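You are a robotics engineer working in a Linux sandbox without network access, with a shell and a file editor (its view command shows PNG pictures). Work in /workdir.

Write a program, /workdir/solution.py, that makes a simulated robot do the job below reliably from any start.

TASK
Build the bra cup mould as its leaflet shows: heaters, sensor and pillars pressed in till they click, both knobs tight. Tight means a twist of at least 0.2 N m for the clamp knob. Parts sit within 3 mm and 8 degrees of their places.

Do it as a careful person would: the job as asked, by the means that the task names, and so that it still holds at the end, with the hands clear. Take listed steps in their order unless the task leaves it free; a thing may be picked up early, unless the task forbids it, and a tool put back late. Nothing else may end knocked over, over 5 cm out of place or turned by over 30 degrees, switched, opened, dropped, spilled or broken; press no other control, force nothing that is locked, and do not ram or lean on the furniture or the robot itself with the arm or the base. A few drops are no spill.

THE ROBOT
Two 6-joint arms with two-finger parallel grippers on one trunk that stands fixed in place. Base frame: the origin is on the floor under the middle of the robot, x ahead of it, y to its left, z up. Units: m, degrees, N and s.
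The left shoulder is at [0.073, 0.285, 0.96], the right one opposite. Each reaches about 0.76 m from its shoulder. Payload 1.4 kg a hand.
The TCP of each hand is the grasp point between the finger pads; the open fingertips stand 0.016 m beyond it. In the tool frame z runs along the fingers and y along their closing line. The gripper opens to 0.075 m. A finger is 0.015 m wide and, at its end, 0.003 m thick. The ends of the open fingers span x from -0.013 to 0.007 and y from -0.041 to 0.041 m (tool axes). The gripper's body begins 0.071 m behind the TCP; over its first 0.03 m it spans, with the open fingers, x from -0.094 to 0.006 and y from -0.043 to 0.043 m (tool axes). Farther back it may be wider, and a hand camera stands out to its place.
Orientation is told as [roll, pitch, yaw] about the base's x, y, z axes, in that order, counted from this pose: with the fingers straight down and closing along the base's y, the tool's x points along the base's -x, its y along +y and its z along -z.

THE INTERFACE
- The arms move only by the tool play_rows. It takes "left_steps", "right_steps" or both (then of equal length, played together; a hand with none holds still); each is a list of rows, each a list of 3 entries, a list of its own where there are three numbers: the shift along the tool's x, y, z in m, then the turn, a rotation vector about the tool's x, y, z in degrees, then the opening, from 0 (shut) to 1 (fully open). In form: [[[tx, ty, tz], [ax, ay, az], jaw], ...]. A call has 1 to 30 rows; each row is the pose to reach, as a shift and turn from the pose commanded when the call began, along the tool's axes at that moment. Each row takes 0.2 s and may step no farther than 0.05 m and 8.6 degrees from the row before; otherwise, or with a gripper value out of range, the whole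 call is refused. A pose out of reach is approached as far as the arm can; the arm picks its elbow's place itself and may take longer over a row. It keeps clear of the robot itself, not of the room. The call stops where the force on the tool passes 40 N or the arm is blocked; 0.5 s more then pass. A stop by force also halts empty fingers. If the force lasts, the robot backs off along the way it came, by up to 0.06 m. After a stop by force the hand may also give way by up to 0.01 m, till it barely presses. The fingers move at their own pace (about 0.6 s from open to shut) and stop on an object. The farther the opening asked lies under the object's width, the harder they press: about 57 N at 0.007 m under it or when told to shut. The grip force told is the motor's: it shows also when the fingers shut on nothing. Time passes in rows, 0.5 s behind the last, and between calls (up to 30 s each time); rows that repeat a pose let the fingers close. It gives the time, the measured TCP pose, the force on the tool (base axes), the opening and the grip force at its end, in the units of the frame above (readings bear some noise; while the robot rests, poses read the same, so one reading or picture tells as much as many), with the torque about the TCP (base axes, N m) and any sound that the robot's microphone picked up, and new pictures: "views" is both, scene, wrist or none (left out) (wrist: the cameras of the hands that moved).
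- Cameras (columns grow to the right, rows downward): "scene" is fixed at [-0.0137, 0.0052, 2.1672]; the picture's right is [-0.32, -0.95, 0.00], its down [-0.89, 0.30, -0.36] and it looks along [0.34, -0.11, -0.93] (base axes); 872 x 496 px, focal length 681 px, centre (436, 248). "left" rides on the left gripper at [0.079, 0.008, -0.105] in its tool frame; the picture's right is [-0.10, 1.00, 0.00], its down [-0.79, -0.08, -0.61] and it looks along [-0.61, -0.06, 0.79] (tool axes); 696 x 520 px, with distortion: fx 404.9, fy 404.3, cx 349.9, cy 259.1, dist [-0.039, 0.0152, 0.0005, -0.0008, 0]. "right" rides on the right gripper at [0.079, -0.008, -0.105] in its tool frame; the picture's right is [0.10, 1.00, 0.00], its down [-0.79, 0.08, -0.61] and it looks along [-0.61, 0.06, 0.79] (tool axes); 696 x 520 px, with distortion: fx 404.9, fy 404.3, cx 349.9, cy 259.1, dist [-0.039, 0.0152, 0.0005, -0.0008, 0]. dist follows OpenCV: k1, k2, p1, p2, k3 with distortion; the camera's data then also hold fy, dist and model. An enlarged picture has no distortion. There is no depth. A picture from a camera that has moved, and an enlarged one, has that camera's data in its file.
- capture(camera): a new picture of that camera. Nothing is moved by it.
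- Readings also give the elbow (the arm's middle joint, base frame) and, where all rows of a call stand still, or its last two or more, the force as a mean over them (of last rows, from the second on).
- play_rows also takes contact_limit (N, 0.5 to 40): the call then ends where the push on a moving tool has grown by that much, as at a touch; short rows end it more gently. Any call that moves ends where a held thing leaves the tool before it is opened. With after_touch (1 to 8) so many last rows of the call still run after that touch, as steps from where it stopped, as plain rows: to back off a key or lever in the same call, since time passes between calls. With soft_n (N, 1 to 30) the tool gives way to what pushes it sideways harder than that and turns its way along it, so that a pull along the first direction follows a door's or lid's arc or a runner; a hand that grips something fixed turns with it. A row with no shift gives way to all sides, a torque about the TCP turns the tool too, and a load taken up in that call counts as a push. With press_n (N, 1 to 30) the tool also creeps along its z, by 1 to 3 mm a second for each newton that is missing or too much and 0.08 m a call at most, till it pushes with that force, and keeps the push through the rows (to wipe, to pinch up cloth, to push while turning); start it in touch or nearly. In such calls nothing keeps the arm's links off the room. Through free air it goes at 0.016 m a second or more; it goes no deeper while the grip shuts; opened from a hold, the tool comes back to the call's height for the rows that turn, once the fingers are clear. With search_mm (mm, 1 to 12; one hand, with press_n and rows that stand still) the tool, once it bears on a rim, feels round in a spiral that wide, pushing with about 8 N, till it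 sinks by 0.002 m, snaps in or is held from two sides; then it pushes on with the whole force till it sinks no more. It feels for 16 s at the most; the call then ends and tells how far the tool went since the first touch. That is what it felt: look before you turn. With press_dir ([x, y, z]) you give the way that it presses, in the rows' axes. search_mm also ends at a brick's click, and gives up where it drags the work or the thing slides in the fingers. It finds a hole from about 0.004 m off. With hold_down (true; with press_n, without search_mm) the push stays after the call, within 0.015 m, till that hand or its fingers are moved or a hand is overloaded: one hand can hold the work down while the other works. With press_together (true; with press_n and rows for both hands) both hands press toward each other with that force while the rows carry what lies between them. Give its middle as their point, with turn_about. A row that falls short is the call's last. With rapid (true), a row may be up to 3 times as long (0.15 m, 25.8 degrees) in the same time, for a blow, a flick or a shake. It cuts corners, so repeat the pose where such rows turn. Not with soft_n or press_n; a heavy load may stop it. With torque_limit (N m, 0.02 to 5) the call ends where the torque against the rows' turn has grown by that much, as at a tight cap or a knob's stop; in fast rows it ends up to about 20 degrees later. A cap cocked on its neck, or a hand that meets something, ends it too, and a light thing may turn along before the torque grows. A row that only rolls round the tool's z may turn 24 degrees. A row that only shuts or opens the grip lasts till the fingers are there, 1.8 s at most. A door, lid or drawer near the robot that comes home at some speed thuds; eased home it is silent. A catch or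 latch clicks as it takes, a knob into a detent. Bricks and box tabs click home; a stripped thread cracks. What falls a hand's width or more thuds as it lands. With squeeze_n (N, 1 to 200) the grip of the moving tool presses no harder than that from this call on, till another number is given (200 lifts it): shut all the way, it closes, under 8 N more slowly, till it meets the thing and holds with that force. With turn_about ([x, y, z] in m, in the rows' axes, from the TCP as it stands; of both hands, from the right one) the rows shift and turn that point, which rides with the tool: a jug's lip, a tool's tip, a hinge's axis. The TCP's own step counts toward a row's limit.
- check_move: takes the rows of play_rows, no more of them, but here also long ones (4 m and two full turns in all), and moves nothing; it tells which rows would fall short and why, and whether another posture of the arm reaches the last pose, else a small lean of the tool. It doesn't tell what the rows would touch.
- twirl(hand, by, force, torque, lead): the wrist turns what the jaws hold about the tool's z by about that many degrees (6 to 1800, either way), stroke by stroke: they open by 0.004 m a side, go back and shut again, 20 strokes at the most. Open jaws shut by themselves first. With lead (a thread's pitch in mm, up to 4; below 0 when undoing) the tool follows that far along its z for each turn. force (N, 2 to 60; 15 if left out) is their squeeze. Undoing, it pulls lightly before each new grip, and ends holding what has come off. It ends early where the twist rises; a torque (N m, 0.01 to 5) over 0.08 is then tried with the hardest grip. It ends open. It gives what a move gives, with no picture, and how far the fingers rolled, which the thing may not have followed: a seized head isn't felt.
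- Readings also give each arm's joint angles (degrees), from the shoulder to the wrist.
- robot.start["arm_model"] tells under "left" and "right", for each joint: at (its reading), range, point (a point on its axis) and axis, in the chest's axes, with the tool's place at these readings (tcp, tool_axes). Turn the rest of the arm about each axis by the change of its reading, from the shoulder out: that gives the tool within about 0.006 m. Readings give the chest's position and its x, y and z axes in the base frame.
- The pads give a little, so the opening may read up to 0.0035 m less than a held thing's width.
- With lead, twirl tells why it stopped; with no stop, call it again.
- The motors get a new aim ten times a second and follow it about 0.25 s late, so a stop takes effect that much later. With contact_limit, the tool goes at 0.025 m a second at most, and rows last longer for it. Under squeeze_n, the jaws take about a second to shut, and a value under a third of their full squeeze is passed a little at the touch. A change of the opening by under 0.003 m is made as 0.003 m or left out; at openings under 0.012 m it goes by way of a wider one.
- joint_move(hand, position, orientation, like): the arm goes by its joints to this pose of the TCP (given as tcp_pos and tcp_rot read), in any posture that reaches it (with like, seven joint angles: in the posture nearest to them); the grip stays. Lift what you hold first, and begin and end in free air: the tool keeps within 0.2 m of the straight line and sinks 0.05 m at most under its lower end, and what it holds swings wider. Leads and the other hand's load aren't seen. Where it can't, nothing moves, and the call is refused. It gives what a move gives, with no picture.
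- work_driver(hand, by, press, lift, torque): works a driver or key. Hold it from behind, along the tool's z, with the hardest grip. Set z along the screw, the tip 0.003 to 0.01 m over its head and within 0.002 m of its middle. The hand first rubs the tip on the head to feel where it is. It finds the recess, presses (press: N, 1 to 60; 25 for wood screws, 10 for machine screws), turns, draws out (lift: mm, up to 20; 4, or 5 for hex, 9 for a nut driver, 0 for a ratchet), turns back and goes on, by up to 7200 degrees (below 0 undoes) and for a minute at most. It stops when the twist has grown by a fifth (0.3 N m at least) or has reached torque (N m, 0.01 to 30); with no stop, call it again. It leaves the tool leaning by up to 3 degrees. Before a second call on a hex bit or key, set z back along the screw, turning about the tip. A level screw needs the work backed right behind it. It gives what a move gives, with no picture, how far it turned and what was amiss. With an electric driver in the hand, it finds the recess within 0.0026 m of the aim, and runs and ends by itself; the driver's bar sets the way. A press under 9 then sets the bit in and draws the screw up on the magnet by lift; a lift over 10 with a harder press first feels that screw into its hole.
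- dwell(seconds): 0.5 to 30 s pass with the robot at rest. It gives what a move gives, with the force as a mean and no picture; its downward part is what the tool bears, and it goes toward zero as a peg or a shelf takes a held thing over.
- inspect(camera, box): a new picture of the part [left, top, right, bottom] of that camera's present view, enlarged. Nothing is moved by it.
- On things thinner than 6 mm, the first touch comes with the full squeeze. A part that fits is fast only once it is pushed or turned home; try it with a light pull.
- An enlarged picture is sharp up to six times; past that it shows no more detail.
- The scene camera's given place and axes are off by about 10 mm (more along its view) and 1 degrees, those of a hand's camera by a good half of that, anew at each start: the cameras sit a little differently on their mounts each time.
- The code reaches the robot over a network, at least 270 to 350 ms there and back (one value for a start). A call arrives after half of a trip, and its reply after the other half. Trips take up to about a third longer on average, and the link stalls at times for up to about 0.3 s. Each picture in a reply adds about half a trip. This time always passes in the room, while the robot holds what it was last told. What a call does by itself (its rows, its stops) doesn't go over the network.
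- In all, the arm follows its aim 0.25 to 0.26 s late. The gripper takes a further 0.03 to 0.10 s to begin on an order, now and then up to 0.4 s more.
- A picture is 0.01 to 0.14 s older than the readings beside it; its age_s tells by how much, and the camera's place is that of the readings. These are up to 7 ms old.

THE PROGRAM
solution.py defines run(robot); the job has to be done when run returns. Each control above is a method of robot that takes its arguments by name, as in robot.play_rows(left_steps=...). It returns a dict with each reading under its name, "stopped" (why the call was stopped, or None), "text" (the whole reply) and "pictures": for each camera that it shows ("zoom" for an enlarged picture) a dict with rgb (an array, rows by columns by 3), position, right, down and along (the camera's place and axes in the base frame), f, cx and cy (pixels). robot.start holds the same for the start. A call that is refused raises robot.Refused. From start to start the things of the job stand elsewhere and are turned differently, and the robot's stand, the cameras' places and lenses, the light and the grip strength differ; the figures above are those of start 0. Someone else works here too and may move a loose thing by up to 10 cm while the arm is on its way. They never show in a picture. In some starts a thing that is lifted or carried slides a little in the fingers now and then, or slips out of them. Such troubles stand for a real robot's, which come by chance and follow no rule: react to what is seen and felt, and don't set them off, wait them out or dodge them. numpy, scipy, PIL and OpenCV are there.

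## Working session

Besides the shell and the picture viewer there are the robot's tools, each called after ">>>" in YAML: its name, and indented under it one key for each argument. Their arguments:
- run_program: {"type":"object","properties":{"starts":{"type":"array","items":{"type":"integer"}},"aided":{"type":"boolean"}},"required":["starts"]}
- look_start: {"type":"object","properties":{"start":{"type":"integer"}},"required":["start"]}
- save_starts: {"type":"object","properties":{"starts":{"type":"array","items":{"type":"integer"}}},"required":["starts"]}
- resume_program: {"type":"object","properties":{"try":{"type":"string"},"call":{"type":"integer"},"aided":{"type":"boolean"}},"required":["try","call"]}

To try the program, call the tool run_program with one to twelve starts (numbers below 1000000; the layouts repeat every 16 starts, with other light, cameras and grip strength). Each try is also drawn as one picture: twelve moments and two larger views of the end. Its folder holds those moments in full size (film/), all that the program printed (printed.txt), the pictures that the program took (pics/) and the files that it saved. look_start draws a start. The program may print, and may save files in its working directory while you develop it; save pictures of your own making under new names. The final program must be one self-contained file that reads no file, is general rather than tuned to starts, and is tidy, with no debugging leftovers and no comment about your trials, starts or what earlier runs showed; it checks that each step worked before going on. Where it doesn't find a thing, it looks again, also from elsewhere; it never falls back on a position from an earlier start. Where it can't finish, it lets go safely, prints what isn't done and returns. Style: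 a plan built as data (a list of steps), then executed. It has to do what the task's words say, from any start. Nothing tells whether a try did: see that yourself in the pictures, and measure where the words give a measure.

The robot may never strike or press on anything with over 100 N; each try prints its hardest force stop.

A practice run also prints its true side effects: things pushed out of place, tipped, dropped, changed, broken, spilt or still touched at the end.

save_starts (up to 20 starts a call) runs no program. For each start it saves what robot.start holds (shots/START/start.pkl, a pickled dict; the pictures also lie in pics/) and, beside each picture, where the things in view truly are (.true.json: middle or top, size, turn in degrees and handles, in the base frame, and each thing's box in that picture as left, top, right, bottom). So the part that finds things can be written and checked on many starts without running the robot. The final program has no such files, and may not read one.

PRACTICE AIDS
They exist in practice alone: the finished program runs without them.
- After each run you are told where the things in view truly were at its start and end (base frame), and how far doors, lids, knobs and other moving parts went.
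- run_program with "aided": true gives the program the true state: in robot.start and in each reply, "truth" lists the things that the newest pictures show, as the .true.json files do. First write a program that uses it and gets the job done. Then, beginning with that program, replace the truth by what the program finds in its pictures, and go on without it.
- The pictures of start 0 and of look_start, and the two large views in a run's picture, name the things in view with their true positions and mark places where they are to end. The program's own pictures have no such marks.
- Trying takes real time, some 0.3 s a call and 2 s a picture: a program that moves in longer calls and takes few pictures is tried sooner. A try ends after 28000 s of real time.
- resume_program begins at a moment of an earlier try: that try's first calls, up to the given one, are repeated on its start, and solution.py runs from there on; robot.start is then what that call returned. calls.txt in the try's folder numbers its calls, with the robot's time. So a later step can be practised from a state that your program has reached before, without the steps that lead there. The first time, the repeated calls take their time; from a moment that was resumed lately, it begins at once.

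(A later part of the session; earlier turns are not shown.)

```bash
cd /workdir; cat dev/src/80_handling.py
```

```text
# ------------------------------------------------------------------ taking and putting

PECKS = np.array([(0, 0)] * 4 + [(radius * np.cos(2.4 * k), radius * np.sin(2.4 * k))
                                 for k, radius in enumerate(np.linspace(0.6, 2.8, 16))]) * MM
PRESSES = (20, 26, 31, 31, 35, 35)  # in N


def approach(bench, leg):
    """Look, and plan anew where needed, till a hand stands right before the thing; give the leg."""
    thing, pictures = leg.thing, []
    for _ in range(5):
        arm, tool = leg.arm, thing.pose @ leg.spin @ leg.grasp.pose
        before = arm.reach(tool @ BACK)
        if pictures:
            bench.travel(arm, [before], leg.grasp.opening)
            pictures.append(bench.look(arm))
        else:
            pictures.append(bench.view(arm, thing, 0.17 + thing.kind.size, like=before))
        if not bench.recheck(thing, pictures):
            thing.lost = True
            raise Trouble(f"the {thing.kind.name} is not where it was")
        tools = thing.pose @ thing.kind.spins @ leg.grasp.pose
        changes = np.linalg.norm(difference(tools, tool) * np.repeat([1, 0.03], 3), axis=1)
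        nearest = changes.argmin()
        if changes[nearest] > 6 * MM or not np.isfinite(room_costs(bench, arm, thing, leg.grasp, tools[nearest, None], 0.0, 0.0)[0]):
            leg = plan_carry(bench, [thing], leg.goals)
            if leg is None:
                raise Trouble(f"no grasp takes the {thing.kind.name} to its place")
        else:
            leg.spin = thing.kind.spins[nearest]
            if len(pictures) > 1:
                return leg
    raise Trouble(f"the {thing.kind.name} does not show plainly")


def seize(leg):
    """Close the fingers on a thing that lies before the hand."""
    thing, arm, grasp = leg.thing, leg.arm, leg.grasp
    tool = thing.pose @ leg.spin @ grasp.pose
    near_table = lowest(arm, arm.solve(tool), hand_balls(arm, grasp.opening)) < TABLE + 3 * MM
    goal = raised(tool, -0.5 * MM * near_table)
    arm.settle(tool @ shift(z=-0.025), 2.5 * MM)
    arm.line(goal, 0.006, learn=not near_table)
    for tolerance in (2 * MM, 4 * MM, 4 * MM):
        if arm.miss(tool) > tolerance:
            arm.line(goal, learn=arm.miss(tool) > 4 * MM)
    off = difference(inverse(arm.tool) @ tool @ inverse(grasp.pose), inverse(grasp.pose))
    log("seize", thing.kind.name, arm.side, "miss", mm(difference(inverse(tool) @ arm.tool, np.eye(4))), "tilt", round(np.arccos(-tool[2, 2]) / DEG))  # dev
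    arm.grasp = grasp
    if arm.miss(tool) > 7 * MM:
        thing.lost = True
        raise Trouble(f"the hand does not get to the {thing.kind.name}")
    width = arm.grip(0, squeeze_n=thing.kind.squeeze if grasp.firm else 15)
    if abs(width - grasp.width + 1 * MM) > 3.5 * MM if grasp.firm else width < 4 * MM:
        thing.lost = True
        raise Trouble(f"the fingers missed the {thing.kind.name}")
    arm.held, arm.grasp = thing, replace(grasp, pose=inverse(moved(inverse(grasp.pose), off * [1, 0, 1, 0, 1, 0])), width=width)
    arm.seized = arm.grasp.pose


def holds(arm):
    return arm.held is not None and arm.width > 0.45 * min(arm.grasp.width, 16 * MM)


def check_hold(arm):
    if not holds(arm):
        raise Trouble(f"the {arm.held.kind.name} has slipped out")


def held_pose(arm):
    return arm.tool @ inverse(arm.grasp.pose)


def held_solids(arm):
    return arm.held.kind.shape.solids.at(held_pose(arm)) if arm.held else Solids()


def lift(bench, arm):
    """Raise the seized thing till it is free; one that sticks is let go again."""
    thing, host, arm.loaded = arm.held, arm.held.host, True
    arm.origin = Place(inverse(host.pose) @ thing.pose, sunk_depth(thing) - 2 * MM, host) if host else Place(thing.pose)
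    goal = raised(arm.tool, sunk_depth(thing) + HOVER)
    for count in range(4):
        with contextlib.suppress(Trouble):
            arm.line(goal, 0.006)
        check_hold(arm)
        if goal[2, 3] - arm.tool[2, 3] < 0.6 * HOVER or count > 1 and not host:
            thing.host, thing.placed = None, False
            return
    thing.placed = host is bench.mould
    release(arm, arm.origin)
    raise Trouble(f"the {thing.kind.name} does not come free")


def sight_held(arm, pictures, others, doubt=0):
    """Correct the held thing's pose in the hand by a picture of the hand's camera and, if there is one, another from aside.

    The thing is taken to have slid in the fingers only where that fits far better, or where there is much doubt.
    """
    kind, tool = arm.held.kind, arm.tool
    (own, *aside), shape = kind.looks(pictures, tool[:3, 3])
    aside = [picture for picture in aside if len(shape.trace(picture, held_pose(arm), others)[0]) > 15]
    start = tool @ inverse(arm.seized if aside else arm.grasp.pose)
    pads = tool @ shift(z=8 * MM) @ rot("y", -34 * DEG)
    slack = ([3, 2, 3], [3, 3, 3]) if not kind.small else ([2, 0.7, 2 if aside else 0.5], [0.5, 1, 0.5])
    leans, depths, rolls = np.arange(-30, 31, 5 if kind is DIE else 3), np.arange(-10, 11, 2), np.arange(-18, 19, 6) if kind is DIE else [0]
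    end_on = kind.small and abs(start[:3, 2] @ pads[:3, 2]) > 0.85
    if (end_on or kind is SPRING) and not aside:
        # A coil, or a part seen from its end, shows neither its lean nor its depth.
        slack, leans, depths = ([2, 0.7, 0.05], [0.05] * 3), [0], [0]
    if end_on and kind is not SPRING:
        own.cover(box((-0.03, 0), (-0.03, 0.03), (-0.022, -0.02)).at(pose(start[:3, 3] + kind.length * start[:3, 2], pads[:3, :3])))
    plays = [0.5 * MM, 0.5 * MM + 0.015 * (start[2, 3] - PLATE_TOP)] if aside else [0.0]

    def fitted(T):
        twists = freedom(*slack, pads[:3, :3])
        twists[:3, 3:] = np.cross(twists[3:, 3:].T, T[:3, 3] - pads[:3, 3]).T
        return fit_outline([own, *aside], shape, T, twists, (3 if kind.small else 6) * MM, others, plays)

    def sought(leans, rolls, count):
        x, y, z = np.multiply(grid(rolls, leans, rolls), DEG)
        poses = pads @ rot("x", x) @ rot("y", y) @ rot("z", z) @ inverse(pads) @ start
        offsets = np.stack(grid(np.arange(-8, 9, 2), [0], depths), 1) * MM @ pads[:3, :3].T
        return max((fitted(T) for _, T in search_outline([own, *aside], shape, poses, offsets, 2 * MM, count)), key=lambda fit: fit.merit)

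    fit = fitted(start)
    if aside and (shifted := sought([0], [0], 1)).merit > 1.1 * fit.merit:
        fit = shifted
    if aside or fit.support < 0.65:
        slid, gain = sought(leans, rolls, 5), 1 + (0.05 if not kind.small else 0.25 if aside else 0.5) / (1 + doubt)
        if slid.merit > gain * fit.merit and slid.support > (0.4 if aside else 0.6):
            fit = slid
    log("held", kind.name, round(fit.support, 2), fit.count, mm(difference(inverse(tool) @ fit.pose, inverse(arm.seized))), "aside", len(aside), "endon", int(end_on))  # dev
    if fit.support > 0.4:
        arm.grasp = replace(arm.grasp, pose=inverse(fit.pose) @ tool)


def lookout(bench, arm, place):
    """A posture over a place; a pin is held a little aside there, so that it does not hide its hole."""
    over = place.tool(arm.grasp, place.depth + HOVER)
    if place.host and arm.held.kind in SNAPS:
        q = arm.solve(over @ shift(y=np.array([-0.014, 0.014])))
        q = q[arm.room(q) > DEG]
        gaps = clearance(arm, q, bench.obstacles(arm), laden_balls(arm, arm.width))
        if np.any(gaps > 5 * MM):
            return q[gaps.argmax()]
    return arm.reach(over)


def take_aim(bench, arm, place, doubt):
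    """Look at the held thing and at its seat."""
    check_hold(arm)
    note_aim(bench, arm, place)  # dev
    host, pictures = place.host, [bench.look(arm)]
    if host:
        shows = bench.place_host(host, pictures[0], held_solids(arm))
        pictures += bench.watch(arm, host, raised(place.pose, place.depth + 0.015)[:3, 3])
        if not shows and len(pictures) == 1:
            host.lost = True
            raise Trouble(f"the {host.kind.name} is not where it was")
    sight_held(arm, pictures, bench.solids(), doubt)


def suit(bench, arm, place):
    """A place spun to suit the hand. Where that can't hold the thing upright there, a little lean is overlooked."""
    kind, grasp = arm.held.kind, arm.grasp
    for lean in np.array([0, 0.5, -0.5, 1, -1]) * kind.lean * DEG:
        held = moved(np.eye(4), np.r_[0, 0, 0, lean * grasp.pose[:3, 1]]) @ grasp.pose
        costs = room_costs(bench, arm, arm.held, grasp, place.pose @ kind.spins @ held, place.depth, 0.0)
        costs[0] -= 1.5
        if np.isfinite(costs.min()):
            log("suit", lean / DEG, costs.argmin()) if lean or costs.argmin() else None  # dev
            arm.grasp = replace(grasp, pose=held)
            return place.spun(kind.spins[costs.argmin()])
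    raise Trouble(f"the {kind.name} can not be brought to its place as it is held")


def bring(bench, arm, place, doubt=0):
    """Carry the held thing to just over a place; give that place, spun to suit the hand."""
    place = suit(bench, arm, place)
    for _ in range(4):
        bench.travel(arm, [lookout(bench, arm, place)])
        if arm.grasp.firm:
            take_aim(bench, arm, place, doubt)
        place = suit(bench, arm, place)
        if arm.miss(place.tool(arm.grasp, place.depth + HOVER)) < 22 * MM:
            return place
    raise Trouble(f"the {arm.held.kind.name} does not stay still in the hand")


def height_over(arm, place):
    """How far the held thing still is over its place."""
    return held_pose(arm)[2, 3] - place.pose[2, 3]


def rise(arm, height):
    """Poses that take the tool straight up to a height."""
    way = max(height - arm.tool[2, 3], 0.0)
    return list(between(arm.tool, raised(arm.tool, way), int(way / (5 * MM)) + 1))


def peck(arm, aim, force):
    """Lift the tool off, take it over an aim and dip it a little below that."""
    poses = rise(arm, aim[2, 3] + 8 * MM) + [raised(aim, height * MM) for height in (8, 8, 7, 3, 0, -3, -4)]
    arm.push(poses, np.r_[np.zeros(len(poses) - 2), force / 3, force])


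def insert(bench, arm, place):
    """Peck with the held thing round its seat till it goes in, and now and then take aim anew; give the place."""
    drift, rims = np.zeros(3), []
    for count, offset in enumerate(np.c_[PECKS, np.zeros(len(PECKS))]):
        if count in (4, 9, 15):
            arm.push(rise(arm, place.tool(arm.grasp, place.depth + HOVER)[2, 3]), 0)
            place, rims = bring(bench, arm, place, count // 4), []
        mouth = raised(place.pose, place.depth + np.clip(np.percentile(rims or [0], 70), -3 * MM, 3 * MM))
        aim = shift(*offset - drift) @ mouth @ arm.grasp.pose
        if not rims:
            arm.line(raised(aim, 15 * MM))
            arm.line(raised(aim, 8 * MM))
        peck(arm, aim, 3)
        if held_pose(arm)[2, 3] < mouth[2, 3] - 2 * MM:
            log("peck", count, ((held_pose(arm) - mouth)[:3, 3] / MM).round(1), "drift", (drift / MM).round(1))  # dev
            arm.push([raised(aim, -depth * MM) for depth in (7, 10, 10)], [4, 7, 8])
        check_hold(arm)
        off = (held_pose(arm) - mouth)[:3, 3]
        log("peck", count, (off / MM).round(1), "drift", (drift / MM).round(1))  # dev
        if "snap" in arm.heard or off[2] < -min(0.55 * place.depth, 4.3 * MM) and lower(arm, place) < 0.45 * place.depth + 2 * MM:
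            return place
        rims.append(height_over(arm, place) - place.depth)
        if min(rims) > 12 * MM and bench.missing(arm.held.kind) > 0:
            bench.things.append(Thing(arm.held.kind, place.pose, host=place.host, sure=True, placed=place.host is bench.mould))
            raise Trouble(f"the seat for the {arm.held.kind.name} is not free")
        drift = np.clip(drift + (off - offset) * [1, 1, 0] / min(count + 3, 6), -4 * MM, 4 * MM)
    place.host.lost = True
    raise Trouble(f"the {arm.held.kind.name} does not find its seat")


def lower(arm, place):
    """Take the held thing straight down into its seat and lean on it there; tell how far over its place it ends."""
    height = max(height_over(arm, place), 0.0) + 1.5 * MM
    poses = between(arm.tool, raised(arm.tool, -height), int(height / (4 * MM)) + 1)
    arm.push(np.r_[poses, poses[-1:]], 4)
    log("lowered", round(height_over(arm, place) / MM, 1))  # dev
    return height_over(arm, place)


def lay(arm, place):
    """Take the held thing down to the table without leaning on it, for that would set it rolling."""
    arm.line(place.tool(arm.grasp, 8 * MM))
    for _ in range(3):
        arm.line(raised(arm.tool, 0.5 * MM - height_over(arm, place)), 0.004, learn=False)
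        if height_over(arm, place) < 2.5 * MM:
            break
    return place


def press(arm, point, forces):
    """Push down on a point in ever harder pulses till something clicks or the tool slips off; tell whether it clicked.

    From pulse to pulse the push is rocked a little to and fro, so that a pin does not jam in its hole.
    """
    start, ahead = arm.tool, unit((point - arm.base[:3, 3]) * [1, 1, 0])
    for force, rock in zip(forces, itertools.cycle((0, 0, 1, -1))):
        if "snap" not in arm.heard and arm.miss(start) < 14 * MM:
            pulse = force * np.array([0.3, 0.7, 1, 1, 1, 0.5, 0.1])
            arm.push([arm.tool] * len(pulse), pulse, lever=point - start[:3, 3] + rock * 7 * MM * ahead, rapid=True)
            log("press", force, arm.heard, arm.reply["stopped"], ((arm.tool - start)[:3, 3] / MM).round(1))  # dev
    return "snap" in arm.heard


def release(arm, place):
    """Leave the held thing at a place: open the fingers and draw the hand back."""
    arm.relax()
    arm.held.pose, arm.held.host = place.pose, place.host
    arm.held = None
    path = arm.solve(between(arm.tool, arm.tool @ BACK, 7))
    with contextlib.suppress(Trouble):
        arm.follow(np.r_[[arm.joints], path[np.cumprod(arm.room(path) > -0.5 * DEG) > 0]], opening=arm.grasp.opening, squeeze_n=200)


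def withdraw(bench, arm):
    """Open a hand that is close to something, and draw it back."""
    if not bench.folded(arm):
        arm.relax()
        arm.grip(max(arm.grasp.opening if arm.grasp else 0.0, arm.opening), squeeze_n=200)
        bench.back_off(arm, arm.opening)


def put(bench, arm, place, for_good=False):
    """Bring the held thing to a place and leave it there; a pin that is to stay is pressed in."""
    thing = arm.held
    place = bring(bench, arm, place)
    arm.heard = ""
    try:
        place = insert(bench, arm, place) if place.host else lay(arm, place)
    except Trouble:
        if "snap" not in arm.heard:
            arm.push(rise(arm, place.tool(arm.grasp, place.depth + HOVER)[2, 3]), 0)
            raise
    if place.host is bench.mould:
        thing.done = thing.kind in SNAPS and press(arm, held_pose(arm)[:3, 3], PRESSES * for_good)
        thing.placed = for_good or thing.done
    log("put", thing.kind.name, "height", round(height_over(arm, place) / MM, 1), "heard", arm.heard)  # dev
    release(arm, place)


def carry(bench, leg):
    """Do a first leg, or a better one once the thing shows plainly; tell whether it ended at a goal."""
    leg = approach(bench, leg)
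    seize(leg)
    lift(bench, leg.arm)
    put(bench, leg.arm, leg.place, leg.last)
    return leg.last or leg.thing.done


def set_down(bench, arm):
    """Put the held thing down somewhere safe: as it rests, or else just as it is held."""
    thing = arm.held
    sight_held(arm, [bench.look(arm)], bench.solids())
    places = free_places(bench, thing) + [arm.origin] * (arm.origin.host is not bench.mould)
    resting = len(places)
    turned = pose([0, 0, 0], held_pose(arm)[:3, :3])
    drop = -apply(turned @ arm.grasp.pose, laden_balls(arm, arm.grasp.opening)[:, :3])[:, 2].min() + 4 * MM
    spots = np.unique([(place.pose @ shift(z=thing.kind.middle))[:2, 3].round(3) for place in places if not place.host], axis=0)
    places += [Place(shift(*spot, TABLE + drop) @ rot("z", heading * DEG) @ turned, cost=6.0)
               for spot in spots for heading in range(0, 360, 30)]
    tools = np.array([place.pose @ thing.kind.spins @ arm.grasp.pose for place in places])
    costs = reach_costs(arm, tools, np.array([[place.depth] for place in places])).min(1) + [place.cost for place in places]
    for k in np.argsort(costs + bench.chance.uniform(0, 1, len(costs)))[:np.isfinite(costs).sum()]:
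        if np.isfinite(room_costs(bench, arm, thing, arm.grasp, tools[k], places[k].depth).min()):
            put(bench, arm, places[k])
            thing.lost = k >= resting
            return
    raise Trouble(f"there is no room to put the {thing.kind.name} down")


def press_home(bench, thing):
    """Take a new hold of a pin that stands in its hole and press it; tell whether it clicked."""
    leg = plan_leg(bench, thing, [Place(thing.pose)])
    if thing.kind is not PILLAR and (not leg or bench.setbacks % 2 == 0):
        return poke_home(bench, thing)
    if not leg:
        raise Trouble(f"no hand gets at the {thing.kind.name} to press it")
    leg = approach(bench, leg)
    arm, seat = leg.arm, Place(inverse(bench.mould.pose) @ thing.pose, host=bench.mould)
    seize(leg)
    arm.heard = ""
    try:
        thing.done = press(arm, thing.middle, PRESSES[1:])
    finally:
        release(arm, seat)
    return thing.done


def poke_home(bench, thing):
    """Press a pin with a broad head with the shut fingertips; tell whether it clicked."""
    top = thing.pose @ shift(z=thing.kind.length)
    options = []
    for arm, lean in itertools.product(bench.arms, range(-30, 51, 10)):
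        tips = Grasp(tool_axes(0, lean * DEG) @ shift(-1.5 * MM - 5 * MM * np.sign(lean), 0, -16 * MM), 0.0, 0.0)
        tools = top @ thing.kind.spins @ tips.pose
        costs = room_costs(bench, arm, thing, tips, tools, 5 * MM) + bench.chance.uniform(0, 0.3)
        options.append((costs.min(), arm, tools[costs.argmin()]))
    cost, arm, tool = min(options, key=lambda option: option[0])
    if not np.isfinite(cost):
        raise Trouble(f"no hand gets at the {thing.kind.name} to press it")
    tool = inverse(thing.pose) @ tool
    bench.travel(arm, [arm.reach(raised(thing.pose @ tool, 27 * MM))], 0.0)
    bench.place_host(bench.mould, bench.look(arm))
    tool, drift, arm.heard = thing.pose @ tool, np.zeros(3), ""
    arm.line(raised(tool, 14 * MM))
    for _ in range(6):
        peck(arm, shift(*-drift) @ raised(tool, 3 * MM), 0)
        off = (arm.tool - tool)[:3, 3]
        log("touch", (off / MM).round(1))  # dev
        if np.linalg.norm(off[:2]) < 2 * MM:
            press(arm, (arm.tool @ shift(z=16 * MM))[:3, 3], (22, 30, 35))
            break
        drift += 0.4 * off * [1, 1, 0]
    log("pressed", thing.kind.name, arm.heard, mm(difference(arm.tool, tool)))  # dev
    thing.done = "snap" in arm.heard
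    arm.relax()
    arm.line(raised(tool, 27 * MM))
    return thing.done
```

```bash
cd /workdir; cat dev/src/85_knobs.py dev/src/90_plan.py
```

```text
# ------------------------------------------------------------------ turning the knobs

PITCH = 1.25 * MM
NOTCH = 7.5 * DEG  # the turn of one row
TWIST = 0.33  # the twist at which a knob is tight for sure, in N m


def swing(bench, arm, knob, grasp):
    """The tool's poses, seen from a knob, through which a grasp has room to turn it clockwise."""
    tools = rot("z", -np.arange(0, 4 * np.pi, NOTCH)) @ grasp.pose
    q = arm.solve(flat(knob.pose, FRAME_TOP) @ tools)
    balls = hand_balls(arm, grasp.opening)
    free = arm.room(q) > 3 * DEG
    free[free] = clearance(arm, q[free], bench.obstacles(arm, [knob]), balls[balls[:, 2] < -0.01]) > 3 * MM
    runs = np.split(np.arange(len(q)), np.flatnonzero(np.diff(free)) + 1)
    return tools[max((run for run in runs if free[run[0]]), key=len, default=[])]


def plan_strokes(bench, knob):
    """The arm and grasp that turn a knob best, and the tool's poses of one stroke."""
    options = []
    for arm, grasp in itertools.product(bench.arms, KNOB.grasps):
        tools = swing(bench, arm, knob, grasp)
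        tools = tools[max(0, len(tools) - 20) // 2:][:20]
        if len(tools) > 3:
            cost = room_costs(bench, arm, knob, grasp, knob.pose @ tools[None, len(tools) // 2], 0.0)[0]
            options.append((cost + grasp.cost + 50 / len(tools) + bench.chance.uniform(0, 0.3 + 0.3 * bench.setbacks), arm, grasp, tools))
    if not options or not np.isfinite(min(option[0] for option in options)):
        raise Trouble("no hand has room to turn the knob")
    return min(options, key=lambda option: option[0])[1:]


def knob_gap(bench, arm, knob):
    """Look how far a knob still is over the frame."""
    pictures = [bench.look(arm)]
    bench.place_host(bench.mould, pictures[0])
    pictures += bench.watch(arm, bench.mould, knob.middle)
    twists, others = freedom([0.7, 0.7, 2], [0.1] * 3), bench.solids([knob, bench.mould])
    fit = max((fit_outline(pictures, KNOB.shape, raised(knob.pose, height * MM), twists, 2 * MM, others) for height in (0, -3, 3)),
              key=lambda fit: fit.support)
    known, seen = ((inverse(bench.mould.pose) @ T)[2, 3] - (FRAME_TOP - PLATE_TOP) for T in (knob.pose, fit.pose))
    gap = max(seen, 0.0) if fit.support > 0.45 else known
    log("knob", round(fit.support, 2), len(pictures), round(known / MM, 1), round(seen / MM, 1))  # dev
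    knob.pose = raised(knob.pose, gap - known)
    return gap


def tighten(bench, knob):
    """Turn a knob stroke by stroke till it is down and has resisted three strokes; tell whether it did.

    A long stroke ends where the twist rises. The last ones are short and not stopped, so that their twist can be read.
    """
    arm, grasp, tools = plan_strokes(bench, knob)
    at = middle = len(tools) // 2
    arm.grasp, twists = grasp, []
    bench.travel(arm, [arm.reach(knob.pose @ tools[at] @ BACK)], grasp.opening)
    gap = knob_gap(bench, arm, knob)
    arm.line(knob.pose @ tools[at], 0.008)
    for stroke in range(30 + int(18 * np.pi / NOTCH / len(tools))):
        short = twists or gap < 2.2 * MM
        half = 2 if twists else 4
        notches = np.clip(middle + np.minimum(np.arange(-half, half + 2), half - 1), 0, len(tools) - 1) if short else np.arange(len(tools))
        back = np.linspace(at, notches[0], abs(at - notches[0]) + 1).round().astype(int)
        arm.follow(arm.reach(knob.pose @ tools[np.r_[back, notches[0]]]), learn=False, opening=grasp.opening)
        free = arm.push(knob.pose @ tools[notches], 2, opening=0.0, squeeze_n=200, **{} if short else {"torque_limit": 0.6})
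        twist, held = arm.reply[arm.side + "_torque"][2], abs(arm.width - grasp.width) < 7 * MM
        at = angle_between(arm.tool[:3, 1], (knob.pose @ tools)[:, :3, 1]).argmin()
        log("stroke", stroke, arm.side, notches[0], at, notches[-1], free, arm.width, twist, arm.heard, mm(difference(arm.tool, knob.pose @ tools[at])))  # dev
        if not held:
            raise Trouble("the fingers have lost the knob")
        advance = np.clip(gap, 0, max(at - notches[0], 0) * NOTCH / (2 * np.pi) * PITCH)
        knob.pose, gap = raised(knob.pose, -advance), gap - advance
        twists = twists + [twist] if twist > TWIST / 2 or not free else []
        tight = np.sum(np.greater(twists, TWIST)) > 2
        if tight or stroke % 7 == 6:
            gap = knob_gap(bench, arm, knob)
        knob.done = tight and gap < 2.5 * MM
        if knob.done or len(twists) > 8:
            break
    withdraw(bench, arm)
    return knob.done
# ------------------------------------------------------------------ the job


def get_ready(bench):
    """Find the plate, and by it learn each arm's errors and where the leaflet and the table stand."""
    for arm in bench.arms[::-1]:
        arm.resync()
        bench.fold(arm)
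    if not bench.mould:
        bench.find_plate(bench.arms[0])
    bench.find_leaflet([picture for arm in bench.arms for picture in bench.calibrate(arm)])


def candidates(bench, kind):
    """The parts of a kind that may be taken next: one that is on the plate, or else all. A missing one is looked for."""
    if not bench.loose(kind):
        bench.search(kind, bench.mould.middle)
    things = sorted(bench.loose(kind), key=lambda thing: thing.host is not bench.mould)
    if not things:
        raise Trouble(f"no {kind.name} is in sight")
    astray = [thing for thing in things if np.all(np.abs(apply(inverse(bench.mould.pose), thing.middle[None])[0, :2]) < [0.08, 0.138])]
    return astray[:1] or things


def seat_choices(bench, things):
    """The seats of the mould that are left for one of these things: the farthest alone, then all."""
    with bench.supposing(things):
        seats = bench.seats(bench.mould, things[0].kind)
    seats.sort(key=lambda seat: -np.linalg.norm((seat.pose - bench.arms[0].base)[:2, 3]))
    return [seats[:1], seats][:len(seats)]


def shows_seated(bench, thing, picture):
    """Whether a picture shows a part in its seat."""
    with bench.supposing([thing]):
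        seat = inverse(bench.mould.pose) @ thing.pose
        bench.place_host(bench.mould, picture, thing.solids)
    thing.pose, kind, others = bench.mould.pose @ seat, thing.kind, bench.solids([thing])
    if kind is SPRING:
        log("sits", "spring", colour_share([picture], kind, thing.pose, others))  # dev
        return colour_share([picture], kind, thing.pose, others) > 0.4
    twists = freedom([1, 1, 4], [1, 1, 0.1]) if kind.small else freedom([2, 2, 3], [3, 3, 1])
    fit = fit_thing([picture], kind, thing.pose, twists, 5 * MM, others)
    off = (fit.pose - thing.pose)[:3, :] @ [0, 0, kind.length / 2, 1]
    tilt = angle_between(fit.pose[:3, 2], thing.pose[:3, 2])
    log("sits", kind.name, round(fit.support, 2), fit.count, (off / MM).round(1), round(tilt / DEG, 1))  # dev
    return (fit.support > 0.5 and fit.count > 12 and np.linalg.norm(off[:2]) < 3 * MM and off[2] < (13 if kind in SNAPS else 7 if kind.small else 3) * MM
            and tilt < (2 if kind is FRAME else 5) * DEG)


def sits_well(bench, thing):
    """Look whether a part sits in its seat: from where the hand is, then from elsewhere."""
    arm = bench.nearest_arm(thing.middle)
    for attempt in range(4):
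        near = not attempt and not bench.folded(arm) and thing.kind is not FRAME
        picture = bench.look(arm) if near else bench.view(arm, thing, 0.14 + thing.kind.size + 0.03 * attempt, attempt / 2)
        if shows_seated(bench, thing, picture):
            return True
    return False


def fit_part(bench, kind, count):
    """Fit parts of a kind to the mould till so many are done."""
    while bench.fitted(kind) < count:
        thing = next((thing for thing in bench.loose(kind) if thing.placed), None)
        if not thing:
            things = candidates(bench, kind)
            thing = move(bench, things, lambda: seat_choices(bench, things))
        if thing.done:
            continue
        if not sits_well(bench, thing):
            thing.lost = True
            raise Trouble(f"the {kind.name} is not in its seat")
        thing.done = press_home(bench, thing) if kind in SNAPS else tighten(bench, thing) if kind is KNOB else True
        if not thing.done:
            thing.placed = kind is KNOB or bench.chance.random() < 0.6
            raise Trouble(f"the {kind.name} is not home")
    if count == kind.count:
        bench.things = [thing for thing in bench.things if thing not in bench.loose(kind)]


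def free_hands(bench):
    """Leave both hands empty and clear of the work."""
    for arm in bench.arms:
        if holds(arm):
            set_down(bench, arm)
        elif arm.held:
            arm.held.pose, arm.held.lost, arm.held = flat(held_pose(arm), TABLE), True, None
        withdraw(bench, arm)


def recover(bench):
    """After a trouble, free the hands and look for what has gone astray."""
    free_hands(bench)
    for thing in [thing for thing in bench.things if thing.lost]:
        if thing.kind not in PARTS:
            bench.locate(thing)
            continue
        bench.things.remove(thing)
        bench.search(thing.kind, thing.middle)
    bench.troubled = False


def fold_arms(bench):
    for arm in bench.arms:
        bench.fold(arm)


PATIENCE = 6000  # the time after which a step is not tried again, in s


@dataclass
class Step:
    name: str
    action: callable
    arguments: tuple = ()
    tries: int = 15
    vital: bool = True


PLAN = [Step("find the plate", get_ready, tries=3),
        Step("find the parts", Bench.survey, tries=3),
        Step("fetch the parts that lie out of the way", fetch_strays, tries=8, vital=False),
        *(Step(f"fit {kind.name} {number} of {kind.count}", fit_part, (kind, number))
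          for kind in PARTS for number in range(1, kind.count + 1)),
        Step("take the hands clear", fold_arms)]


def attempt(bench, step):
    """Do a step, and try again after a trouble; tell whether it was done."""
    for number in range(step.tries):
        bench.setbacks = number
        if number and bench.time > PATIENCE:
            break
        try:
            if bench.troubled:
                recover(bench)
            step.action(bench, *step.arguments)
            return True
        except (Trouble, ValueError, IndexError) as trouble:
            bench.troubled = True
            print(f"{step.name}: {trouble}")
            note_trouble(bench, step, trouble)  # dev
    return not step.vital


def run(robot):
    bench = Bench(robot)
    for number, step in enumerate(PLAN):
        if not attempt(bench, step):
            for ending in (free_hands, fold_arms):
                with contextlib.suppress(Trouble):
                    ending(bench)
            print("Not done:", ", ".join(step.name for step in PLAN[number:]))
            return
    print("The mould is built.")
```

```bash
cd /workdir; cat dev/src/70_planning.py dev/src/82_room.py
```

```text
# ------------------------------------------------------------------ choosing grasps

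BACK = shift(z=-0.055)
HOVER = 0.022
LEG_COST = 2.5
NO_ZONE = np.zeros((0, 4))


def zone_gaps(solids, zone):
    """How far each ball of a zone is from some solids."""
    return solids.distance(zone[:, :3]) - zone[:, 3]


def within_reach(bench, spots):
    """Which spots of the table lie near an arm, and not behind the plate or the rack."""
    walls = sum((rack.solids for rack in bench.loose(RACK)), bench.mould.solids)
    eyes = [np.r_[arm.base[:2, 3], TABLE + 0.01] for arm in bench.arms]
    return np.any([(np.linalg.norm(spots - eye, axis=1) < 0.58) & ~walls.hide(spots + 0.01 * Z, eye) for eye in eyes], 0)


def table_places(bench, thing, rest, keep_off):
    """Bare spots of the table where a thing may rest in a certain way, the roomiest first."""
    kind, spots = thing.kind, bench.spots
    others, low = bench.solids([thing]), keep_off[keep_off[:, 2] - keep_off[:, 3] < TABLE + 0.06]
    flawed = (bench.bare <= 0) & ((thing.solids.distance(spots) > 0.025) | (kind is FRAME))
    gaps = np.min([others.distance(spots + 0.012 * Z, 0.1), others.distance(spots + 0.05 * Z, 0.1),
                   cKDTree(low[:, :2]).query(spots[:, :2])[0] - 0.005,
                   cKDTree(spots[flawed & (bench.on_table(spots, 0.02) | kind.round)]).query(spots)[0] + 0.015], 0)
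    middles = spots[bench.on_table(spots, 0.033) & ~flawed & within_reach(bench, spots) & (gaps > 0.02)]
    rolls = rest[1] == 90
    headings = np.arange(0, 360 if kind.round else 180, 30 if rolls else 360 if kind.round else 10) * DEG
    poses = shift(*middles.T)[:, None] @ rot("z", headings)
    hull = np.unique(np.round(apply(rest_pose(*rest), skin(kind.shape.solids, 0.03))[:, :2], 2), axis=0)
    room = gaps[cKDTree(spots).query(apply(poses, np.c_[hull, np.zeros(len(hull))]))[1]].min(2)
    room[room <= 0.012] = 0
    while room.size and room.max() > 0.012:
        best = np.minimum(room, 0.06).mean(1).argmax()
        for T, gap in zip(poses[best], room[best]):
            may_roll_off = rolls and not bench.on_table(apply(T, np.outer([-0.1, 0.1], Y))).all()
            if gap > 0.012:
                yield Place(T @ rest_pose(*rest), cost=2 * np.exp(-gap / 0.02) + 1.5 * may_roll_off + 4 * (kind is PILLAR))
        room[np.linalg.norm(middles - middles[best], axis=1) < 0.1 - 0.3 * kind.size] = 0


def free_places(bench, thing, keep_off=NO_ZONE, hosts=()):
    """Places where a thing may be put down for a while: on the table, or in free holes."""
    kind = thing.kind
    rests = {kind.rests[0], nearest_rest(kind, thing.pose)} if kind.small else kind.rests[:1]
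    places = [place for rest in rests for place in table_places(bench, thing, rest, keep_off)]
    for host in [*bench.loose(RACK), *bench.loose(DIE_RACK), *hosts]:
        if (host.kind, kind) in SEATS:
            places += [replace(seat, cost=0.8) for seat in bench.seats(host, kind)
                       if np.all(zone_gaps(kind.shape.solids.at(seat.pose), keep_off) > 5 * MM)]
    return places


def sunk_depth(thing):
    """How far a thing has to be lifted till it is free of what it may sit in."""
    return SEATS[thing.host.kind, thing.kind][2] * MM + 2 * MM if thing.host else 0.02 * (thing.kind is DIE)


def stations(tools, depth):
    """The tool's poses at a place, drawn back from it, and lifted off it."""
    return np.array([tools, tools @ BACK, raised(tools, depth + HOVER)])


def reach_costs(arm, tools, depths, least=3 * DEG):
    """What it costs an arm to work with its tool at these poses, whatever stands round them."""
    costs = np.full(tools.shape[:-2], np.inf)
    tilt = np.arccos(np.clip(-tools[..., 2, 2], -1, 1))
    corners = np.c_[arm.given_mount[:3, 3], (0, 0.008, 0.012), (0, -0.008, 0.012), (-0.093, 0.02, -0.051), (-0.093, -0.02, -0.051)]
    hopeful = ((tilt < 63 * DEG) & (tools[..., 2, 3] + np.min(tools[..., 2, :3] @ corners, -1) > TABLE)
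               & (np.linalg.norm(tools[..., :2, 3] - arm.base[:2, 3], axis=-1) < 0.76))
    depths = np.broadcast_to(depths, costs.shape)[hopeful]
    room = arm.room(arm.solve(stations(tools[hopeful], depths))).min(0)
    flat_view = np.maximum(0, (tools[hopeful] @ arm.mount)[:, 2, 2] + 0.5)
    costs[hopeful] = np.where(room > least, np.exp(-room / (8 * DEG)) + np.where(depths > 0, 1.0, 0.3)
                              * ((tilt[hopeful] / (45 * DEG)) ** 2 + flat_view), np.inf)
    return costs


def room_costs(bench, arm, thing, grasp, tools, depth, margin=1.5 * MM):
    """What it costs to work with the tool at these poses among all that stands there."""
    costs = reach_costs(arm, tools, depth, (3 if margin else 0.5) * DEG)
    balls = hand_balls(arm, grasp.opening)
    costs[np.min(tools[:, 2, :3] @ balls[:, :3].T - balls[:, 3], 1) + tools[:, 2, 3] < TABLE - 2.7 * MM + margin] = np.inf
    hopeful = np.flatnonzero(np.isfinite(costs))
    if len(hopeful):
        tools = tools[hopeful]
        poses = np.r_[stations(tools, depth), [tools @ shift(z=-0.025), raised(tools, depth / 2 + 0.008)]]
        gaps = clearance(arm, arm.solve(poses.reshape(-1, 4, 4)), bench.obstacles(arm, [thing]), balls).reshape(len(poses), -1).min(0)
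        costs[hopeful] += np.where(gaps > margin - 0.7 * MM, 2.5 * np.exp(-np.maximum(gaps, 0) / (3.5 * MM)), np.inf)
    return costs


def makeshift_grasps(bench, thing, count=5000):
    """A few grasps, drawn by chance, that just get hold of a small thing where it is awkward to reach."""
    kind, axis, lying = thing.kind, thing.pose[:3, 2], abs(thing.pose[2, 2]) < 0.5
    heading, tilt, roll = bench.chance.uniform([-180, 0, -32], [180, 60, 32], (count, 3)).T * DEG
    tools = tool_axes(heading, tilt, roll * lying)
    along, climbs = np.abs(tools[:, :3, 1] @ axis), np.abs(tools[:, 2, :3]).T
    widths = 2 * kind.radius * np.sqrt(1 - along ** 2) + kind.length * along
    openings = np.round(widths + bench.chance.choice([9 * MM, 14 * MM], count), 3)
    spots = np.where(along > 0.8, kind.length / 2, kind.middle) if lying else kind.length / 2 + np.sign(axis[2]) * (kind.length / 2 - 5 * MM)
    points = thing.pose[:3, 3] + np.outer(spots * np.ones(count), axis)
    bites = np.minimum((points[:, 2] - TABLE - 6 * MM * climbs[0] - (openings / 2 + 3 * MM) * climbs[1] + 2 * MM * climbs[1]) / climbs[2], 6 * MM)
    tools = shift(*points.T) @ tools @ shift(-1 * MM, 0, bites - 16 * MM)
    fees = 1 + 3 * climbs[1] + 2 * along * np.sqrt(1 - along ** 2) - 100 * bites
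    grasps = []
    for arm in bench.arms:
        costs = np.where((bites > 0) & (openings < FULL_OPENING), fees + reach_costs(arm, tools, 0.0), np.inf)
        hopeful = np.flatnonzero(np.isfinite(costs))
        for k in hopeful[np.argsort(costs[hopeful] + bench.chance.uniform(0, 1, len(hopeful)))][:200]:
            grasp = Grasp(inverse(thing.pose) @ tools[k], widths[k], openings[k], fees[k] + 1, firm=False)
            if len(grasps) < 12 and np.isfinite(room_costs(bench, arm, thing, grasp, tools[k, None], 0.0)[0]):
                grasps.append(grasp)
    return grasps


@dataclass
class Leg:
    """The first carry on a thing's way to one of some goals.

    stands tell the whole way: for each taking and each putting the arm, the grasp and the place.
    """
    thing: Thing
    goals: list
    stands: list
    spin: np.ndarray
    cost: float

    def __post_init__(self):
        self.arm, self.grasp, self.place = self.stands[1]
        self.last = len(self.stands) == 2

    def zones(self):
        """For each stand, balls that fill the room which the hand and the thing need there."""
        for number, (arm, grasp, place) in enumerate(self.stands):
            balls = hand_balls(arm, grasp.opening)
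            load = skin(self.thing.kind.shape.solids.at(place.pose)) if number else np.zeros((0, 3))
            yield np.vstack([np.c_[apply(T, balls[:, :3]), balls[:, 3]] for T in stations(place.tool(grasp), place.depth)]
                            + [np.c_[load, np.zeros(len(load))]])


def plan_leg(bench, thing, goals, stops=(), makeshifts=()):
    """The first leg of the cheapest way that takes a thing to one of the goals, perhaps by way of stops."""
    kind, grasps = thing.kind, [*thing.kind.grasps, *makeshifts]
    places = [Place(thing.pose, sunk_depth(thing)), *goals, *stops]
    poses, depths, fees = (np.array([getattr(place, name) for place in places]) for name in ("pose", "depth", "cost"))
    tools = poses[:, None, None] @ (kind.spins @ np.array([grasp.pose for grasp in grasps])[:, None])
    ways = list(itertools.product(bench.arms, grasps))
    costs = np.array([np.concatenate([reach_costs(arm, *place) for arm in bench.arms]) for place in zip(tools, depths)])
    costs[np.ix_((np.abs(poses[:, 2, 2] - poses[0, 2, 2]) > 0.5) | (depths > 0), [not grasp.firm for _, grasp in ways])] = np.inf
    turns = np.linalg.norm(tools[..., :3, :3] - tools[:1, :, :1, :3, :3], axis=(3, 4))
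    costs += np.tile(2 * turns * np.array([[not grasp.firm] for grasp in grasps]), (1, 2, 1))
    whims = np.random.default_rng(bench.setbacks).uniform(0, min(0.4 * bench.setbacks, 1.5), len(ways))
    way_fees = LEG_COST + np.array([grasp.cost for _, grasp in ways]) + whims
    is_goal = np.array([False] + [True] * len(goals) + [False] * len(stops))
    checked = set()
    for _ in range(600):
        best, ahead = costs.min(2), np.where(is_goal, 0.0, np.inf)
        for _ in range(4):
            arrival = best + (ahead + fees)[:, None]
            departure = best + arrival[1:].min(0) + way_fees
            ahead = np.where(is_goal, 0.0, departure.min(1))
        if not np.isfinite(ahead[0]):
            return None
        chain, at = [], 0
        while not is_goal[at] and len(chain) < 8:
            way = departure[at].argmin()
            chain += [(at, way), (at := 1 + arrival[1:, way].argmin(), way)]
        if checked.issuperset(chain):
            log("plan", kind.name, round(ahead[0], 1), len(checked), " ".join(f"{at}{ways[w][0].side[0]}{w % len(grasps)}:{best[at, w]:.1f}" for at, w in chain))  # dev
            spins = [kind.spins[costs[link].argmin()] for link in chain]
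            stands = [(*ways[way], places[at].spun(spin)) for (at, way), spin in zip(chain, spins)]
            return Leg(thing, goals, stands, spins[0], ahead[0])
        for at, way in set(chain) - checked:
            costs[at, way] = room_costs(bench, ways[way][0], thing, ways[way][1], tools[at, way % len(grasps)], depths[at])
            checked.add((at, way))
    return None


def cheapest(legs):
    return min(filter(None, legs), key=lambda leg: leg.cost, default=None)


def plan_carry(bench, things, goals):
    """The first leg that takes one of the things toward a goal: straight there, unless that is awkward."""
    leg = cheapest(plan_leg(bench, thing, goals) for thing in things if goals)
    if goals and (leg is None or leg.cost > 2 * LEG_COST + 1.5):
        hosts = [bench.mould] if goals[0].host is bench.mould and things[0].kind in SNAPS else []
        stops = {thing: free_places(bench, thing, hosts=hosts) for thing in things}
        leg = cheapest(plan_leg(bench, thing, goals, stops[thing]) for thing in things)
        if leg is None:
            leg = cheapest(plan_leg(bench, thing, goals, stops[thing], makeshift_grasps(bench, thing))
                           for thing in things if thing.kind.small and not thing.host)
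    return leg
# ------------------------------------------------------------------ making room


def move(bench, things, choices, keep_off=NO_ZONE, depth=0):
    """Take one of the things to a goal, by way of stops and making room where needed; give that thing.

    choices gives lists of goals, the best list first.
    """
    for _ in range(12):
        leg = next(filter(None, (plan_carry(bench, things, goals) for goals in choices())), None)
        if leg is None and depth < 3:
            leg = make_room(bench, things, choices, keep_off, depth)
        elif leg is None:
            break
        if leg:
            things = [leg.thing]
            if carry(bench, leg):
                return leg.thing
    raise Trouble(f"the {things[0].kind.name} does not get to its place")


def move_aside(bench, thing, keep_off=NO_ZONE, depth=0):
    move(bench, [thing], lambda: [free_places(bench, thing, keep_off)], keep_off, depth)


def make_room(bench, things, choices, keep_off, depth):
    """Shift one thing that bars the way, a small one rather than a large one; where none does, give the leg."""
    parts = [thing for thing in bench.things if thing.kind in PARTS and not (thing.placed or thing.done)]
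    small, racks = [part for part in parts if part.kind.small], bench.loose(RACK)
    for movable in (small, small + racks, parts + racks):
        legs = []
        for thing in things:
            with bench.supposing([other for other in movable if other not in (thing, thing.host)]):
                legs.append(plan_carry(bench, [thing], choices()[-1]))
        leg = cheapest(legs)
        if leg:
            break
    else:
        doubted = things[bench.setbacks % len(things)]
        doubted.lost = not doubted.host
        raise Trouble(f"no grasp takes a {things[0].kind.name} to its place")
    zones, others = list(leg.zones()), [other for other in movable if other not in (leg.thing, leg.thing.host)]
    keep_off = np.vstack([keep_off, *zones])
    for zone in zones:
        gaps = {other: zone_gaps(other.solids, zone).min() for other in others}
        log("room", leg.thing.kind.name, {o.kind.name + str(k): round(g / MM) for k, (o, g) in enumerate(gaps.items()) if g < 6 * MM})  # dev
        if any(gaps.get(rack, 1.0) < 2 * MM for rack in racks):
            return shift_rack(bench, racks[0], zone, keep_off, depth)
        if min(gaps.values(), default=1.0) < 2 * MM:
            return move_aside(bench, min(gaps, key=gaps.get), keep_off, depth + 1)
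    return leg


def dragged(T, point, way):
    """The pose in which the rack ends when a point of it is led along a way."""
    for step in [way / 8] * 8:
        lever = (point - T[:3, 3]) * [1, 1, 0]
        T = shift(*point + step) @ rot("z", np.cross(lever, step)[2] / (0.07 ** 2 + lever @ lever)) @ shift(*-point) @ T
        point = point + step
    return T


def shift_rack(bench, rack, zone, keep_off, depth):
    """Drag the rack out of a zone by one of its pillars, so little that it stays at its place."""
    small = [thing for thing in bench.things if thing.kind.small and not thing.host]
    fixed, hull = bench.solids([rack, *bench.guests(rack), *small]), skin(RACK.shape.solids, 0.012)
    least = min(fixed.distance(apply(rack.pose, hull)).min(), 4 * MM)
    options = []
    for pillar in bench.guests(rack):
        for heading, length in itertools.product(np.arange(0, 360, 30) * DEG, (0.02, 0.032, 0.045, 0.06, 0.075)):
            way = length * np.array([np.cos(heading), np.sin(heading), 0])
            T = dragged(rack.pose, pillar.middle, way)
            off, sweep = difference(T, bench.rack_home), apply(between(rack.pose, T, 3), hull).reshape(-1, 3)
            if (pillar.kind is PILLAR and np.linalg.norm(off[:2]) < 0.038 and abs(off[5]) < 20 * DEG
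                    and fixed.distance(sweep).min() >= least):
                gap = min(zone_gaps(RACK.shape.solids.at(T), zone).min(), 0.015)
                swept = [thing for thing in small if thing.solids.distance(sweep).min()
                         < min(6 * MM, thing.solids.distance(apply(rack.pose, hull)).min() - MM)]
                options.append((gap - 0.003 * len(swept) - 0.05 * length, gap, pillar, way, swept, sweep))
    for _, gap, pillar, way, swept, sweep in sorted(options, key=lambda option: -option[0])[:12]:
        with bench.supposing(set(bench.guests(rack)) - {pillar}):
            arrives = plan_leg(bench, pillar, [Place(raised(shift(*way) @ pillar.pose, 0.0))])
        leg = arrives and plan_leg(bench, pillar, [Place(pillar.pose)])
        if leg and gap > zone_gaps(rack.solids, zone).min() + MM:
            log("drag", (way / MM).round(), "gap", round(gap / MM, 1), "swept", len(swept))  # dev
            for thing in swept:
                move_aside(bench, thing, np.r_[keep_off, np.c_[sweep, np.zeros(len(sweep))]], depth + 1)
            return drag(bench, leg, way)
    raise Trouble("the rack can not be shifted out of the way")


def drag(bench, leg, way):
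    """Lead a pillar along a way while it stands in the rack, and look where the rack has got to."""
    leg = approach(bench, leg)
    arm, rack, start = leg.arm, leg.thing.host, leg.thing.middle
    seize(leg)
    rack.lost, tool = True, arm.tool
    try:
        poses = between(tool, shift(*way) @ tool, int(np.linalg.norm(way) / 0.004))
        arm.push(poses, 3, unit(way))
    finally:
        bench.set_pose(rack, dragged(rack.pose, start, (arm.tool - tool)[:3, 3] * [1, 1, 0]))
        release(arm, Place(inverse(rack.pose) @ leg.thing.pose, host=rack))
    bench.locate(rack)


def fetch_strays(bench):
    """Fetch the parts that no hand would get at any more once their turn has come."""
    built = []
    for kind in PARTS:
        built += [Thing(kind, seat.pose) for seat in bench.seats(bench.mould, kind)]
        for thing in bench.loose(kind) if kind.small else ():
            with bench.supposing([other for other in bench.things if other.kind.small and other is not thing and not other.done], built):
                easy = (thing.host or any(np.isfinite(room_costs(bench, arm, thing, grasp, thing.pose @ kind.spins @ grasp.pose, 0.0, 5 * MM).min())
                                          for arm in bench.arms for grasp in kind.grasps) or len(makeshift_grasps(bench, thing)) > 10)
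            if not easy:
                log("stray", kind.name, (thing.middle / MM).round())  # dev
                move_aside(bench, thing)
```

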